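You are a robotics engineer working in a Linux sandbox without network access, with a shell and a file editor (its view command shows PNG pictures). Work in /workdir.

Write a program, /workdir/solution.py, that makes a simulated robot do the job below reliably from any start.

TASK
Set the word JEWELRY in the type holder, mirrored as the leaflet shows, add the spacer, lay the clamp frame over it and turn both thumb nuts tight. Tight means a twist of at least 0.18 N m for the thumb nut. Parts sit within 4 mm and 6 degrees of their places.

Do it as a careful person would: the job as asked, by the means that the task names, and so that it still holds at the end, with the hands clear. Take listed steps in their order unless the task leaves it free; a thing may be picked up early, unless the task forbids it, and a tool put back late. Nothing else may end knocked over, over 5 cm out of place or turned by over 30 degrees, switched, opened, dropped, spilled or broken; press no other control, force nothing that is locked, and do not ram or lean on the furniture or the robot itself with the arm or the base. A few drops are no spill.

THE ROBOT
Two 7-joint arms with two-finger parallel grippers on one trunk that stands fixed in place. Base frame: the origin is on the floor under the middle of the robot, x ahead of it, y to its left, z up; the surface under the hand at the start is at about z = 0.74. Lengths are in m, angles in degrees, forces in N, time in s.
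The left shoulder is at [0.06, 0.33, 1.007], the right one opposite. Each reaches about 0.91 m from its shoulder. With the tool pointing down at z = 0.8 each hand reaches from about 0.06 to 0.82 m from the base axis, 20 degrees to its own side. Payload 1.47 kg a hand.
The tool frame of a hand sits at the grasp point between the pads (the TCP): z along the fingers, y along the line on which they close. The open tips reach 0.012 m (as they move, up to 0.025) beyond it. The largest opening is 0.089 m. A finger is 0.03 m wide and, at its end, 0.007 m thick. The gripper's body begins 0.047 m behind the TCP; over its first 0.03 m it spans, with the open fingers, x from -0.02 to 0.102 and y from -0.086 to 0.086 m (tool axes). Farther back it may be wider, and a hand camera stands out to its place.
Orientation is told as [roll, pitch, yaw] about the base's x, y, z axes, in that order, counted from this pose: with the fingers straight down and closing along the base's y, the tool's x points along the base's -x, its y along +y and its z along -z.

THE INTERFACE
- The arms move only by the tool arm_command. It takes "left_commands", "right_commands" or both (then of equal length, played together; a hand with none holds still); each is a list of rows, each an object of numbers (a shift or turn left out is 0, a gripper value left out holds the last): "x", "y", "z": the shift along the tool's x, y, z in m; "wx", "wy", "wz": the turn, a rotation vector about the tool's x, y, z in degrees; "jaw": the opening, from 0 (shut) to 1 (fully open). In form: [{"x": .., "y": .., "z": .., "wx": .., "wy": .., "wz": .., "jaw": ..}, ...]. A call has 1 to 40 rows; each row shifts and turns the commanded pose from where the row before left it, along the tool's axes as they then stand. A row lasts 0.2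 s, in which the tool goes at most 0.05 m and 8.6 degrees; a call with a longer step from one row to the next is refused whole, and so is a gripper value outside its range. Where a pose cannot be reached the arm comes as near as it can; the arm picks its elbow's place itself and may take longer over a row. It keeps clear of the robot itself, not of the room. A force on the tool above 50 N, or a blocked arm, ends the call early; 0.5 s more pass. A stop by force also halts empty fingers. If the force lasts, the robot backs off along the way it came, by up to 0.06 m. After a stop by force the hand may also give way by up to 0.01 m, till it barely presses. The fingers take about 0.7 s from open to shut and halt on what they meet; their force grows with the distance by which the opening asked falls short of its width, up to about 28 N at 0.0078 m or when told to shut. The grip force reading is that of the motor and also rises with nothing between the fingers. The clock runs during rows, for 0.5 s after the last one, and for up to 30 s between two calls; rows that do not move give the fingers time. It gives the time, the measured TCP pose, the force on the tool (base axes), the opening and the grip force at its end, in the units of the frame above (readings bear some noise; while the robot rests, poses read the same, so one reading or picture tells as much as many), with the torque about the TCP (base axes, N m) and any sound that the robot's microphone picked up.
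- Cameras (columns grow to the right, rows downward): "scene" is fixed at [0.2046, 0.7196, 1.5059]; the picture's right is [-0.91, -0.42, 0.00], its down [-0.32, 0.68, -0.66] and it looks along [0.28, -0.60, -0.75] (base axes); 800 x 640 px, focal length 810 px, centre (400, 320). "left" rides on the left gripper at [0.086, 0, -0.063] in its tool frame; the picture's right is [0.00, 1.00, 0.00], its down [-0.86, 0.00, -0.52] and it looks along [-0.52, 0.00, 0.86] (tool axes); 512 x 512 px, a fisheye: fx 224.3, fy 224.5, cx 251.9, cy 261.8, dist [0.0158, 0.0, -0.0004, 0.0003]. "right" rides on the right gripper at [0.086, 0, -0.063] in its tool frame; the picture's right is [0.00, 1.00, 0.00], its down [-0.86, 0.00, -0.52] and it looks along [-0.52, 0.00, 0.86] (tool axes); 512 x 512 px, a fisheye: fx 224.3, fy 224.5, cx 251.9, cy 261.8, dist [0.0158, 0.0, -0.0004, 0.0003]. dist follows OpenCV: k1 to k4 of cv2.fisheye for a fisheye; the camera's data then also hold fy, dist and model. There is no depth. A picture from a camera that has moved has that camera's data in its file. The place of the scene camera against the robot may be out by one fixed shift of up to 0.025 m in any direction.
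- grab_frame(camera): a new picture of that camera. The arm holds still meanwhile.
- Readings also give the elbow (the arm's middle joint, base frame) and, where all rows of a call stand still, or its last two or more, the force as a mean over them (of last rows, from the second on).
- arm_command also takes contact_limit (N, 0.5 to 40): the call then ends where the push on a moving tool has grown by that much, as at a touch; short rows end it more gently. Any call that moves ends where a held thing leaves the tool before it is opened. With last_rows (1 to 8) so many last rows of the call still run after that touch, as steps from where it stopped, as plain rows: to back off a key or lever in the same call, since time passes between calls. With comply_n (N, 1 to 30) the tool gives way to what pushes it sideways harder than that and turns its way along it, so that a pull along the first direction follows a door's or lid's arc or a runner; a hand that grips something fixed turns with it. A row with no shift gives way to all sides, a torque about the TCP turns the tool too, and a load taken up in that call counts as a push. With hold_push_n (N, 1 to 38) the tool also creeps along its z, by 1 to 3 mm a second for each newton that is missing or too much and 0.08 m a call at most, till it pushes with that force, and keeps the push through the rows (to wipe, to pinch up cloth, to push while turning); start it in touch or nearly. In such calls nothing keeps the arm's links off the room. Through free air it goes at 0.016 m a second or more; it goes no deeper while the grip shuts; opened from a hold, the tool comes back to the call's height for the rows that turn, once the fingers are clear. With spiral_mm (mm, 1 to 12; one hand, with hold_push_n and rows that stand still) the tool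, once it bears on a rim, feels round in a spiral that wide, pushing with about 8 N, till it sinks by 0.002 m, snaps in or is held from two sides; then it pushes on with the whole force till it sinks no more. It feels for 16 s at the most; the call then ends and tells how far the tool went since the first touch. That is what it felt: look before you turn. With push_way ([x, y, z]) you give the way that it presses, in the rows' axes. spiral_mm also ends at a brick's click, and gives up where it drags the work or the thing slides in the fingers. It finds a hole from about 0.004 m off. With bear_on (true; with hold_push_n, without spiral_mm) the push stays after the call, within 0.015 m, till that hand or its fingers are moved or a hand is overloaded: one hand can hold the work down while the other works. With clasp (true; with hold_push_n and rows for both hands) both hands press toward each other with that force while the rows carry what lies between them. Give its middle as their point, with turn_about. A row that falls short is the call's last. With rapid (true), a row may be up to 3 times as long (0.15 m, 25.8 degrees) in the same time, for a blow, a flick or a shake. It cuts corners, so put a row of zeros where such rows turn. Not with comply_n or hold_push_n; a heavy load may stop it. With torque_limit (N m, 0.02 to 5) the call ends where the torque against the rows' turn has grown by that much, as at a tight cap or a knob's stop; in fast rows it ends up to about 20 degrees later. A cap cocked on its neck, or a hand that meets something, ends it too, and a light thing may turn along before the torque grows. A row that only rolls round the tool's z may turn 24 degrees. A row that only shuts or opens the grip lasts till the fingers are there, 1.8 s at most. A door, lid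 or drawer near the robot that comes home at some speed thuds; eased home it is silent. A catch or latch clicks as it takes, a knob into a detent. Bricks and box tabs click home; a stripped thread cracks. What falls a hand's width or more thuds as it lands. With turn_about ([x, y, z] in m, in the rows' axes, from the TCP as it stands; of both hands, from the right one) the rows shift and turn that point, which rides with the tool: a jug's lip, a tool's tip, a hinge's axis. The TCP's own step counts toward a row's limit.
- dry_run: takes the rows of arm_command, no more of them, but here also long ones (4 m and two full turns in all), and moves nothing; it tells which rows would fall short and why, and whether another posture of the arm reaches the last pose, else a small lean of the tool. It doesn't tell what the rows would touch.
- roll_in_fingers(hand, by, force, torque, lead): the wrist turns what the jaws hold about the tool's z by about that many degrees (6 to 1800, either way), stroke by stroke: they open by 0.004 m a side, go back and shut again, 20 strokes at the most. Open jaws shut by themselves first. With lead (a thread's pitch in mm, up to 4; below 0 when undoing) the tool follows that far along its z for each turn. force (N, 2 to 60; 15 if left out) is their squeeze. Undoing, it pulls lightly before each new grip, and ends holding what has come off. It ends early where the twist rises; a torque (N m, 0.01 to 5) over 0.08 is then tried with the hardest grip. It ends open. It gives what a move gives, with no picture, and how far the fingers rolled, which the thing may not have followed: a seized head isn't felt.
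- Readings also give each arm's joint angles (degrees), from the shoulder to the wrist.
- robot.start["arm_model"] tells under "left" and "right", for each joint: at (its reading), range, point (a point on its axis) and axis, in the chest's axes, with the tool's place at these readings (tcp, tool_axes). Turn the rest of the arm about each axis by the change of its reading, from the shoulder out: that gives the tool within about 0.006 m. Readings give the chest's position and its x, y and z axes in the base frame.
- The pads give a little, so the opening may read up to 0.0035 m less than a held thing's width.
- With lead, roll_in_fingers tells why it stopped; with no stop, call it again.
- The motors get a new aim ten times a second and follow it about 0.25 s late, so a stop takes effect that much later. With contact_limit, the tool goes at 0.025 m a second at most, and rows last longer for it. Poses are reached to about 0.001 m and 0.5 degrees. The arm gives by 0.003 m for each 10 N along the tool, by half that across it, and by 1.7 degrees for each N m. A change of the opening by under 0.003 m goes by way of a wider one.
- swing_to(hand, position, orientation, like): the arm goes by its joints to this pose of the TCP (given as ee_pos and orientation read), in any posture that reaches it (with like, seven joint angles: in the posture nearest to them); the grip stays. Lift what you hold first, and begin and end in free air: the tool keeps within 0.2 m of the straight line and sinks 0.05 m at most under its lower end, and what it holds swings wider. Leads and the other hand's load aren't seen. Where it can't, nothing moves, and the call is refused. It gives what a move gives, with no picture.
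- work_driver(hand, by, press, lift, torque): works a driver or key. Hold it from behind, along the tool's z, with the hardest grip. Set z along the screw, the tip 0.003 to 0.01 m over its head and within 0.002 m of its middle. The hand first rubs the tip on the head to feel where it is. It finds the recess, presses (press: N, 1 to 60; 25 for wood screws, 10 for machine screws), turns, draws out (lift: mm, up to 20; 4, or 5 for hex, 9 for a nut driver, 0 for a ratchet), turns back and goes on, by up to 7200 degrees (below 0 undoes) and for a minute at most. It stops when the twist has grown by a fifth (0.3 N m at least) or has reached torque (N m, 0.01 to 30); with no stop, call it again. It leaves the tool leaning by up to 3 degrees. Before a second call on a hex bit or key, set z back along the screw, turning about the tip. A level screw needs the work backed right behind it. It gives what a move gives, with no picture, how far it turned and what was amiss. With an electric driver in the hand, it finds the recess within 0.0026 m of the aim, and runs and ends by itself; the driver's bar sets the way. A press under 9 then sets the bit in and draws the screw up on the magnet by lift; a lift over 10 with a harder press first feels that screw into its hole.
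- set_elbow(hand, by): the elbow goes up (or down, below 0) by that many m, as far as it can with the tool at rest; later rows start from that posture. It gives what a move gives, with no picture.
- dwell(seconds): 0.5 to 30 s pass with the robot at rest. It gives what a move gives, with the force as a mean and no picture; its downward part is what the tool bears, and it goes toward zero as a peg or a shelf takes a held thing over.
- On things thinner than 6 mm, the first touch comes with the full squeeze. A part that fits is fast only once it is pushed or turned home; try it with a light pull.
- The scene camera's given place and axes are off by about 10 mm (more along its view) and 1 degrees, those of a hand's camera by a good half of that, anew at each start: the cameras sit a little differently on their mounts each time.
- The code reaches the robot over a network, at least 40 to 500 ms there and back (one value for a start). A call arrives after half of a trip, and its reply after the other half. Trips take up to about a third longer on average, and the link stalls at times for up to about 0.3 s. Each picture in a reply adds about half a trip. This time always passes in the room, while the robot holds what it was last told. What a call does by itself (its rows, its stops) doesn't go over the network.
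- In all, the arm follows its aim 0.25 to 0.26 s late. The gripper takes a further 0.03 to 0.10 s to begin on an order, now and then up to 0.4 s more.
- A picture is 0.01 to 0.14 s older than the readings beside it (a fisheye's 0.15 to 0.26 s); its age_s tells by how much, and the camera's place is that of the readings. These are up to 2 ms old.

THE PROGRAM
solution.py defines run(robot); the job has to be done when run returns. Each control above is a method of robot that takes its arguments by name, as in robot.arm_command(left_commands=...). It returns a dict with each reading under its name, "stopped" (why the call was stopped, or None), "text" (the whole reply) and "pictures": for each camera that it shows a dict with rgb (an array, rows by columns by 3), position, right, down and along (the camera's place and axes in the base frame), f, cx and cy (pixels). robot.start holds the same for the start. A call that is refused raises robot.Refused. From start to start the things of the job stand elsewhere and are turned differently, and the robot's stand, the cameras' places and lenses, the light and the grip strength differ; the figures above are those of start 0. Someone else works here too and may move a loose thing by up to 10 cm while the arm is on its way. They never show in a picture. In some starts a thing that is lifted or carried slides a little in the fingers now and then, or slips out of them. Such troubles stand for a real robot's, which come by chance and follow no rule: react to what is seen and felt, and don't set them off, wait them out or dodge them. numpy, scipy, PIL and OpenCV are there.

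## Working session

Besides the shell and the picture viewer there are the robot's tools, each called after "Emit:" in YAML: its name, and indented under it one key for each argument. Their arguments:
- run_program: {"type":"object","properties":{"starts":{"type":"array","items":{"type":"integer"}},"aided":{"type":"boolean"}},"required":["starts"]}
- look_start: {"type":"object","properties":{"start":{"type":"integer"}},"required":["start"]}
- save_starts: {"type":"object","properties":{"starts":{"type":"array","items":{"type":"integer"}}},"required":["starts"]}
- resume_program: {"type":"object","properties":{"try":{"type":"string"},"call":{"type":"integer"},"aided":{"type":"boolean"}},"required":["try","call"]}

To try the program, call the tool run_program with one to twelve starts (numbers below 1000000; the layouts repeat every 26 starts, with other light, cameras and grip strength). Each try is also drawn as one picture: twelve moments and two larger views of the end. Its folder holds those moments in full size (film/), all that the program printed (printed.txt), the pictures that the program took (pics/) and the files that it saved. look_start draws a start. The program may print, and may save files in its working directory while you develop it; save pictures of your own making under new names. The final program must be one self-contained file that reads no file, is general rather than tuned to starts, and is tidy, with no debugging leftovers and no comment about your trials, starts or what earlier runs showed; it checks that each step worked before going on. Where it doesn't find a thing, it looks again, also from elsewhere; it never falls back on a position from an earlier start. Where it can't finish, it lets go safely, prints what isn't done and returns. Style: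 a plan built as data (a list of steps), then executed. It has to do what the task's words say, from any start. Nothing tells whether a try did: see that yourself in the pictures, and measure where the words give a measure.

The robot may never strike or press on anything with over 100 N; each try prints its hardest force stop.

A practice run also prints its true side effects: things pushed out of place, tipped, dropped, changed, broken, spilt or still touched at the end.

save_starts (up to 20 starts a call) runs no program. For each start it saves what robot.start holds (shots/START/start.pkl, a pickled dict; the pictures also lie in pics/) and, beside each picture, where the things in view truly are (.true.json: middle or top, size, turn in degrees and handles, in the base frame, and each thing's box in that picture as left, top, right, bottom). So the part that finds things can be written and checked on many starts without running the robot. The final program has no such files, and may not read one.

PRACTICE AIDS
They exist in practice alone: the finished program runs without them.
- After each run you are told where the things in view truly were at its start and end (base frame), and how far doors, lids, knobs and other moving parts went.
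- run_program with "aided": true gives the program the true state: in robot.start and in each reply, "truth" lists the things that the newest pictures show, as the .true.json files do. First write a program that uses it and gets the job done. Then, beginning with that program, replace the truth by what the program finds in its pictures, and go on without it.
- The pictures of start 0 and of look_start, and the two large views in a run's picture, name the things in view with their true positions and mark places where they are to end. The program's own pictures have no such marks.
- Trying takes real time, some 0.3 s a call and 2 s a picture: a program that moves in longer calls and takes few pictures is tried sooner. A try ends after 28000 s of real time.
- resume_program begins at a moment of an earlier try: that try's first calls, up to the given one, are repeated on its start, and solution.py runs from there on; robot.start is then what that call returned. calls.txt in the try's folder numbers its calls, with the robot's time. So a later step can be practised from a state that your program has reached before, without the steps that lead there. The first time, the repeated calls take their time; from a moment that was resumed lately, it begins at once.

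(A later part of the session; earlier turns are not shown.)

Emit:
run_program:
  starts: [1,6,3,10]
  aided: true

```text
start 1: the program ran to its end; ended at 975 s after 379 calls; force stops 0; side effects: none; picture: runs/010_start1/film.png
truly, at the start (base frame, m): letter j type middle [0.429, 0.16, 0.752], turned -43.0 degrees; letter e type middle [0.609, -0.146, 0.752], turned -114.0 degrees; letter w type middle [0.778, 0.155, 0.753], turned 40.0 degrees; letter e type middle [0.505, 0.186, 0.76], turned -150.0 degrees; letter l type middle [0.633, -0.1, 0.752], turned 148.0 degrees; letter r type middle [0.631, 0.028, 0.752], turned 27.0 degrees; letter y type middle [0.391, 0.234, 0.752], turned -101.0 degrees; spacer middle [0.7, -0.379, 0.75], turned -137.0 degrees; clamp frame middle [0.625, -0.275, 0.756], turned 3.0 degrees; thumb nut middle [0.672, -0.201, 0.747], turned -70.0 degrees; thumb nut middle [0.382, -0.162, 0.747], turned -163.0 degrees; letter f type middle [0.525, 0.151, 0.76], turned -87.0 degrees; type board middle [0.585, 0.201, 0.744], turned -89.0 degrees; letter p type middle [0.645, 0.202, 0.76], turned -88.0 degrees; ring box middle [0.509, -0.65, 0.757], turned -84.0 degrees; ring pad middle [0.504, -0.565, 0.749], turned -95.0 degrees
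truly, at the end (base frame, m): letter j type middle [0.534, -0.108, 0.766], turned -90.0 degrees; letter e type middle [0.534, -0.057, 0.766], turned -90.0 degrees; letter w type middle [0.534, -0.076, 0.766], turned -90.0 degrees; letter e type middle [0.534, -0.095, 0.766], turned -90.0 degrees; letter l type middle [0.534, -0.043, 0.766], turned -90.0 degrees; letter r type middle [0.534, -0.027, 0.766], turned -90.0 degrees; letter y type middle [0.535, -0.01, 0.766], turned -90.0 degrees; spacer middle [0.534, 0.006, 0.764], turned -90.0 degrees; clamp frame middle [0.535, -0.05, 0.766], turned 90.0 degrees; thumb nut middle [0.534, -0.149, 0.777], turned -77.0 degrees; thumb nut middle [0.534, 0.049, 0.777], turned -39.0 degrees; ring box middle [0.514, -0.48, 0.757], turned -104.0 degrees; ring pad middle [0.504, -0.565, 0.749], turned -95.0 degrees; earring box middle [0.631, -0.475, 0.765], turned 97.0 degrees; ring box middle [0.509, -0.65, 0.757], turned -84.0 degrees; earring pad middle [0.619, -0.56, 0.748], turned -86.0 degrees

start 6: the program ran to its end; ended at 1944 s after 963 calls; force stops 0; side effects: none; picture: runs/010_start6/film.png
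truly, at the start (base frame, m): letter j type middle [0.631, 0.265, 0.76], turned -114.0 degrees; letter e type middle [0.711, 0.107, 0.752], turned -104.0 degrees; letter w type middle [0.491, 0.303, 0.752], turned -114.0 degrees; letter e type middle [0.649, -0.105, 0.752], turned 15.0 degrees; letter l type middle [0.592, 0.376, 0.747], turned 44.0 degrees; letter r type middle [0.574, 0.403, 0.752], turned -7.0 degrees; letter y type middle [0.565, 0.021, 0.752], turned 98.0 degrees; spacer middle [0.769, -0.08, 0.75], turned 82.0 degrees; clamp frame middle [0.623, -0.243, 0.756], turned 30.0 degrees; thumb nut middle [0.471, 0.087, 0.747], turned 156.0 degrees; thumb nut middle [0.72, -0.085, 0.747], turned 69.0 degrees; letter f type middle [0.604, 0.23, 0.76], turned -88.0 degrees; frame rest middle [0.623, -0.243, 0.746], turned -60.0 degrees; type holder middle [0.634, 0.05, 0.759], turned -90.0 degrees; type board middle [0.664, 0.28, 0.744], turned -90.0 degrees; letter p type middle [0.724, 0.28, 0.76], turned -89.0 degrees
truly, at the end (base frame, m): letter j type middle [0.633, -0.008, 0.766], turned -89.0 degrees; letter e type middle [0.632, 0.005, 0.766], turned -89.0 degrees; letter w type middle [0.632, 0.024, 0.766], turned -89.0 degrees; letter e type middle [0.632, 0.043, 0.766], turned -89.0 degrees; letter l type middle [0.632, 0.057, 0.766], turned -89.0 degrees; letter r type middle [0.631, 0.072, 0.766], turned -89.0 degrees; letter y type middle [0.631, 0.09, 0.766], turned -89.0 degrees; spacer middle [0.631, 0.105, 0.764], turned 91.0 degrees; clamp frame middle [0.632, 0.05, 0.766], turned 91.0 degrees; thumb nut middle [0.633, -0.049, 0.777], turned -79.0 degrees; thumb nut middle [0.63, 0.149, 0.777], turned -19.0 degrees; ring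 pad middle [0.604, -0.465, 0.749], turned -95.0 degrees; ring box middle [0.614, -0.38, 0.757], turned -104.0 degrees; ring box middle [0.609, -0.55, 0.757], turned -84.0 degrees; letter f type middle [0.604, 0.23, 0.76], turned -88.0 degrees; earring pad middle [0.719, -0.46, 0.748], turned -86.0 degrees
Trying again: the part has slipped out of the fingers.
Trying again: no hand can take the letter Y.
Trying again: the letter E is no longer where it was.
Trying again: the thumb nut does not go in.

start 3: the program ran to its end; ended at 382 s after 321 calls; force stops 0; side effects: none; picture: runs/010_start3/film.png
truly, at the start (base frame, m): letter j type middle [0.617, 0.257, 0.76], turned -73.0 degrees; letter e type middle [0.611, 0.15, 0.752], turned 93.0 degrees; letter w type middle [0.741, 0.379, 0.753], turned -90.0 degrees; letter e type middle [0.715, 0.258, 0.752], turned 179.0 degrees; letter l type middle [0.401, 0.241, 0.752], turned 91.0 degrees; letter r type middle [0.48, 0.194, 0.752], turned -89.0 degrees; letter y type middle [0.584, 0.403, 0.756], turned -29.0 degrees; spacer middle [0.613, 0.018, 0.75], turned 73.0 degrees; clamp frame middle [0.594, -0.256, 0.756], turned -26.0 degrees; thumb nut middle [0.43, 0.042, 0.747], turned 77.0 degrees; thumb nut middle [0.683, -0.089, 0.747], turned -32.0 degrees; type holder middle [0.534, 0.05, 0.759], turned -90.0 degrees; letter f type middle [0.507, 0.26, 0.76], turned -88.0 degrees; type board middle [0.566, 0.31, 0.744], turned -90.0 degrees; frame rest middle [0.594, -0.256, 0.746], turned -116.0 degrees; letter p type middle [0.626, 0.311, 0.76], turned -89.0 degrees
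truly, at the end (base frame, m): letter w type middle [0.534, 0.024, 0.766], turned -90.0 degrees; letter e type middle [0.38, 0.095, 0.747], turned 53.0 degrees; letter l type middle [0.401, 0.241, 0.752], turned 91.0 degrees; letter r type middle [0.48, 0.194, 0.752], turned -89.0 degrees; letter y type middle [0.584, 0.403, 0.756], turned -29.0 degrees; spacer middle [0.613, 0.018, 0.75], turned 73.0 degrees; clamp frame middle [0.594, -0.256, 0.756], turned -26.0 degrees; thumb nut middle [0.43, 0.042, 0.747], turned 77.0 degrees; ring pad middle [0.504, -0.465, 0.749], turned -95.0 degrees; ring box middle [0.514, -0.38, 0.757], turned -104.0 degrees; ring box middle [0.509, -0.55, 0.757], turned -84.0 degrees; earring pad middle [0.619, -0.46, 0.748], turned -86.0 degrees; earring box middle [0.631, -0.375, 0.765], turned 97.0 degrees; type board middle [0.566, 0.31, 0.744], turned -90.0 degrees; earring box middle [0.624, -0.545, 0.754], turned -95.0 degrees; frame rest middle [0.594, -0.256, 0.746], turned -116.0 degrees
moved.
Trying again: row 12 steps farther than a row can; nothing moved.
Trying again: row 12 steps farther than a row can; nothing moved.
Trying again: row 12 steps farther than a row can; nothing moved.
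Trying again: row 12 steps farther than a row can; nothing moved.
Trying again: row 12 steps farther than a row can; nothing moved.
Trying again: row 12 steps farther than a row can; nothing moved.
Trying again: row 12 steps farther than a row can; nothing moved.
Trying again: row 12 steps farther than a row can; nothing moved.
Trying again: row 12 steps farther than a row can; nothing moved.
Trying again: row 12 steps farther than a row can; nothing moved.
Trying again: row 12 steps farther than a row can; nothing moved.
Trying again: row 12 steps farther than a row can; nothing moved.
Trying again: row 12 steps farther than a row can; nothing moved.
Trying again: row 12 steps farther than a row can; nothing moved.
Trying again: row 12 steps farther than a row can; nothing moved.
Trying again: row 12 steps farther than a row can; nothing moved.
Trying again: row 12 steps farther than a row can; nothing moved.
Trying again: row 12 steps farther than a row can; nothing moved.
Trying again: row 12 steps farther than a row can; nothing moved.
Trying again: row 12 steps farther than a row can; nothing moved.
Trying again: row 12 steps farther than a row can; nothing moved.
Trying again: row 12 steps farther than a row can; nothing moved.
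Trying again: row 12 steps farther than a row can; nothing moved.
Trying again: row 12 steps farther than a row can; nothing moved.
Trying again: row 12 steps farther than a row can; nothing moved.
Trying again: row 12 steps farther than a row can; nothing moved.
Trying again: row 12 steps farther than a row can; nothing moved.
Trying again: row 12 steps farther than a row can; nothing moved.
Trying again: row 12 steps farther than a row can; nothing moved.
Trying again: row 12 steps farther than a row can; nothing moved.
Trying again: row 12 steps farther than a row can; nothing moved.
Trying again: row 12 steps farther than a row can; nothing moved.
Trying again: row 12 steps farther than a row can; nothing moved.
Not done: set the letter E at place 4.
Not done: set the letter L at place 5.
Not done: set the letter R at place 6.
Not done: set the letter Y at place 7.
Not done: set the spacer at place 8.
Not done: lay the clamp frame over the type.
Not done: tighten the right thumb nut.
Not done: tighten the left thumb nut.

start 10: the program ran to its end; ended at 1257 s after 558 calls; force stops 0; side effects: none; picture: runs/010_start10/film.png
truly, at the start (base frame, m): letter j type middle [0.771, 0.206, 0.752], turned -55.0 degrees; letter e type middle [0.633, -0.099, 0.752], turned -81.0 degrees; letter w type middle [0.599, 0.034, 0.753], turned 85.0 degrees; letter e type middle [0.491, 0.299, 0.752], turned 47.0 degrees; letter l type middle [0.417, -0.161, 0.752], turned -90.0 degrees; letter r type middle [0.628, 0.125, 0.76], turned -164.0 degrees; letter y type middle [0.421, 0.006, 0.752], turned -81.0 degrees; spacer middle [0.662, -0.139, 0.75], turned 7.0 degrees; clamp frame middle [0.547, -0.236, 0.756], turned 1.0 degrees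; thumb nut middle [0.671, -0.402, 0.747], turned -122.0 degrees; thumb nut middle [0.661, 0.064, 0.747], turned 162.0 degrees; frame rest middle [0.547, -0.236, 0.746], turned -89.0 degrees; type holder middle [0.534, -0.05, 0.759], turned -90.0 degrees; letter f type middle [0.504, 0.13, 0.76], turned -88.0 degrees; ring box middle [0.514, -0.48, 0.757], turned -104.0 degrees; earring box middle [0.631, -0.475, 0.765], turned 97.0 degrees
truly, at the end (base frame, m): letter j type middle [0.534, -0.108, 0.766], turned -90.0 degrees; letter e type middle [0.534, -0.095, 0.766], turned -90.0 degrees; letter w type middle [0.534, -0.076, 0.766], turned -90.0 degrees; letter e type middle [0.534, -0.057, 0.766], turned -90.0 degrees; letter l type middle [0.534, -0.043, 0.766], turned -90.0 degrees; letter r type middle [0.534, -0.028, 0.766], turned -90.0 degrees; letter y type middle [0.534, -0.011, 0.766], turned -90.0 degrees; spacer middle [0.534, 0.005, 0.764], turned -90.0 degrees; clamp frame middle [0.535, -0.051, 0.766], turned 90.0 degrees; thumb nut middle [0.534, -0.149, 0.777], turned 115.0 degrees; thumb nut middle [0.534, 0.049, 0.777], turned 1.0 degrees; ring box middle [0.514, -0.48, 0.757], turned -104.0 degrees; ring pad middle [0.504, -0.565, 0.749], turned -95.0 degrees; earring box middle [0.631, -0.475, 0.765], turned 97.0 degrees; ring box middle [0.509, -0.65, 0.757], turned -84.0 degrees; earring pad middle [0.619, -0.56, 0.748], turned -86.0 degrees
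Trying again: the letter L does not go in.
Trying again: the thumb nut does not come tight.
```

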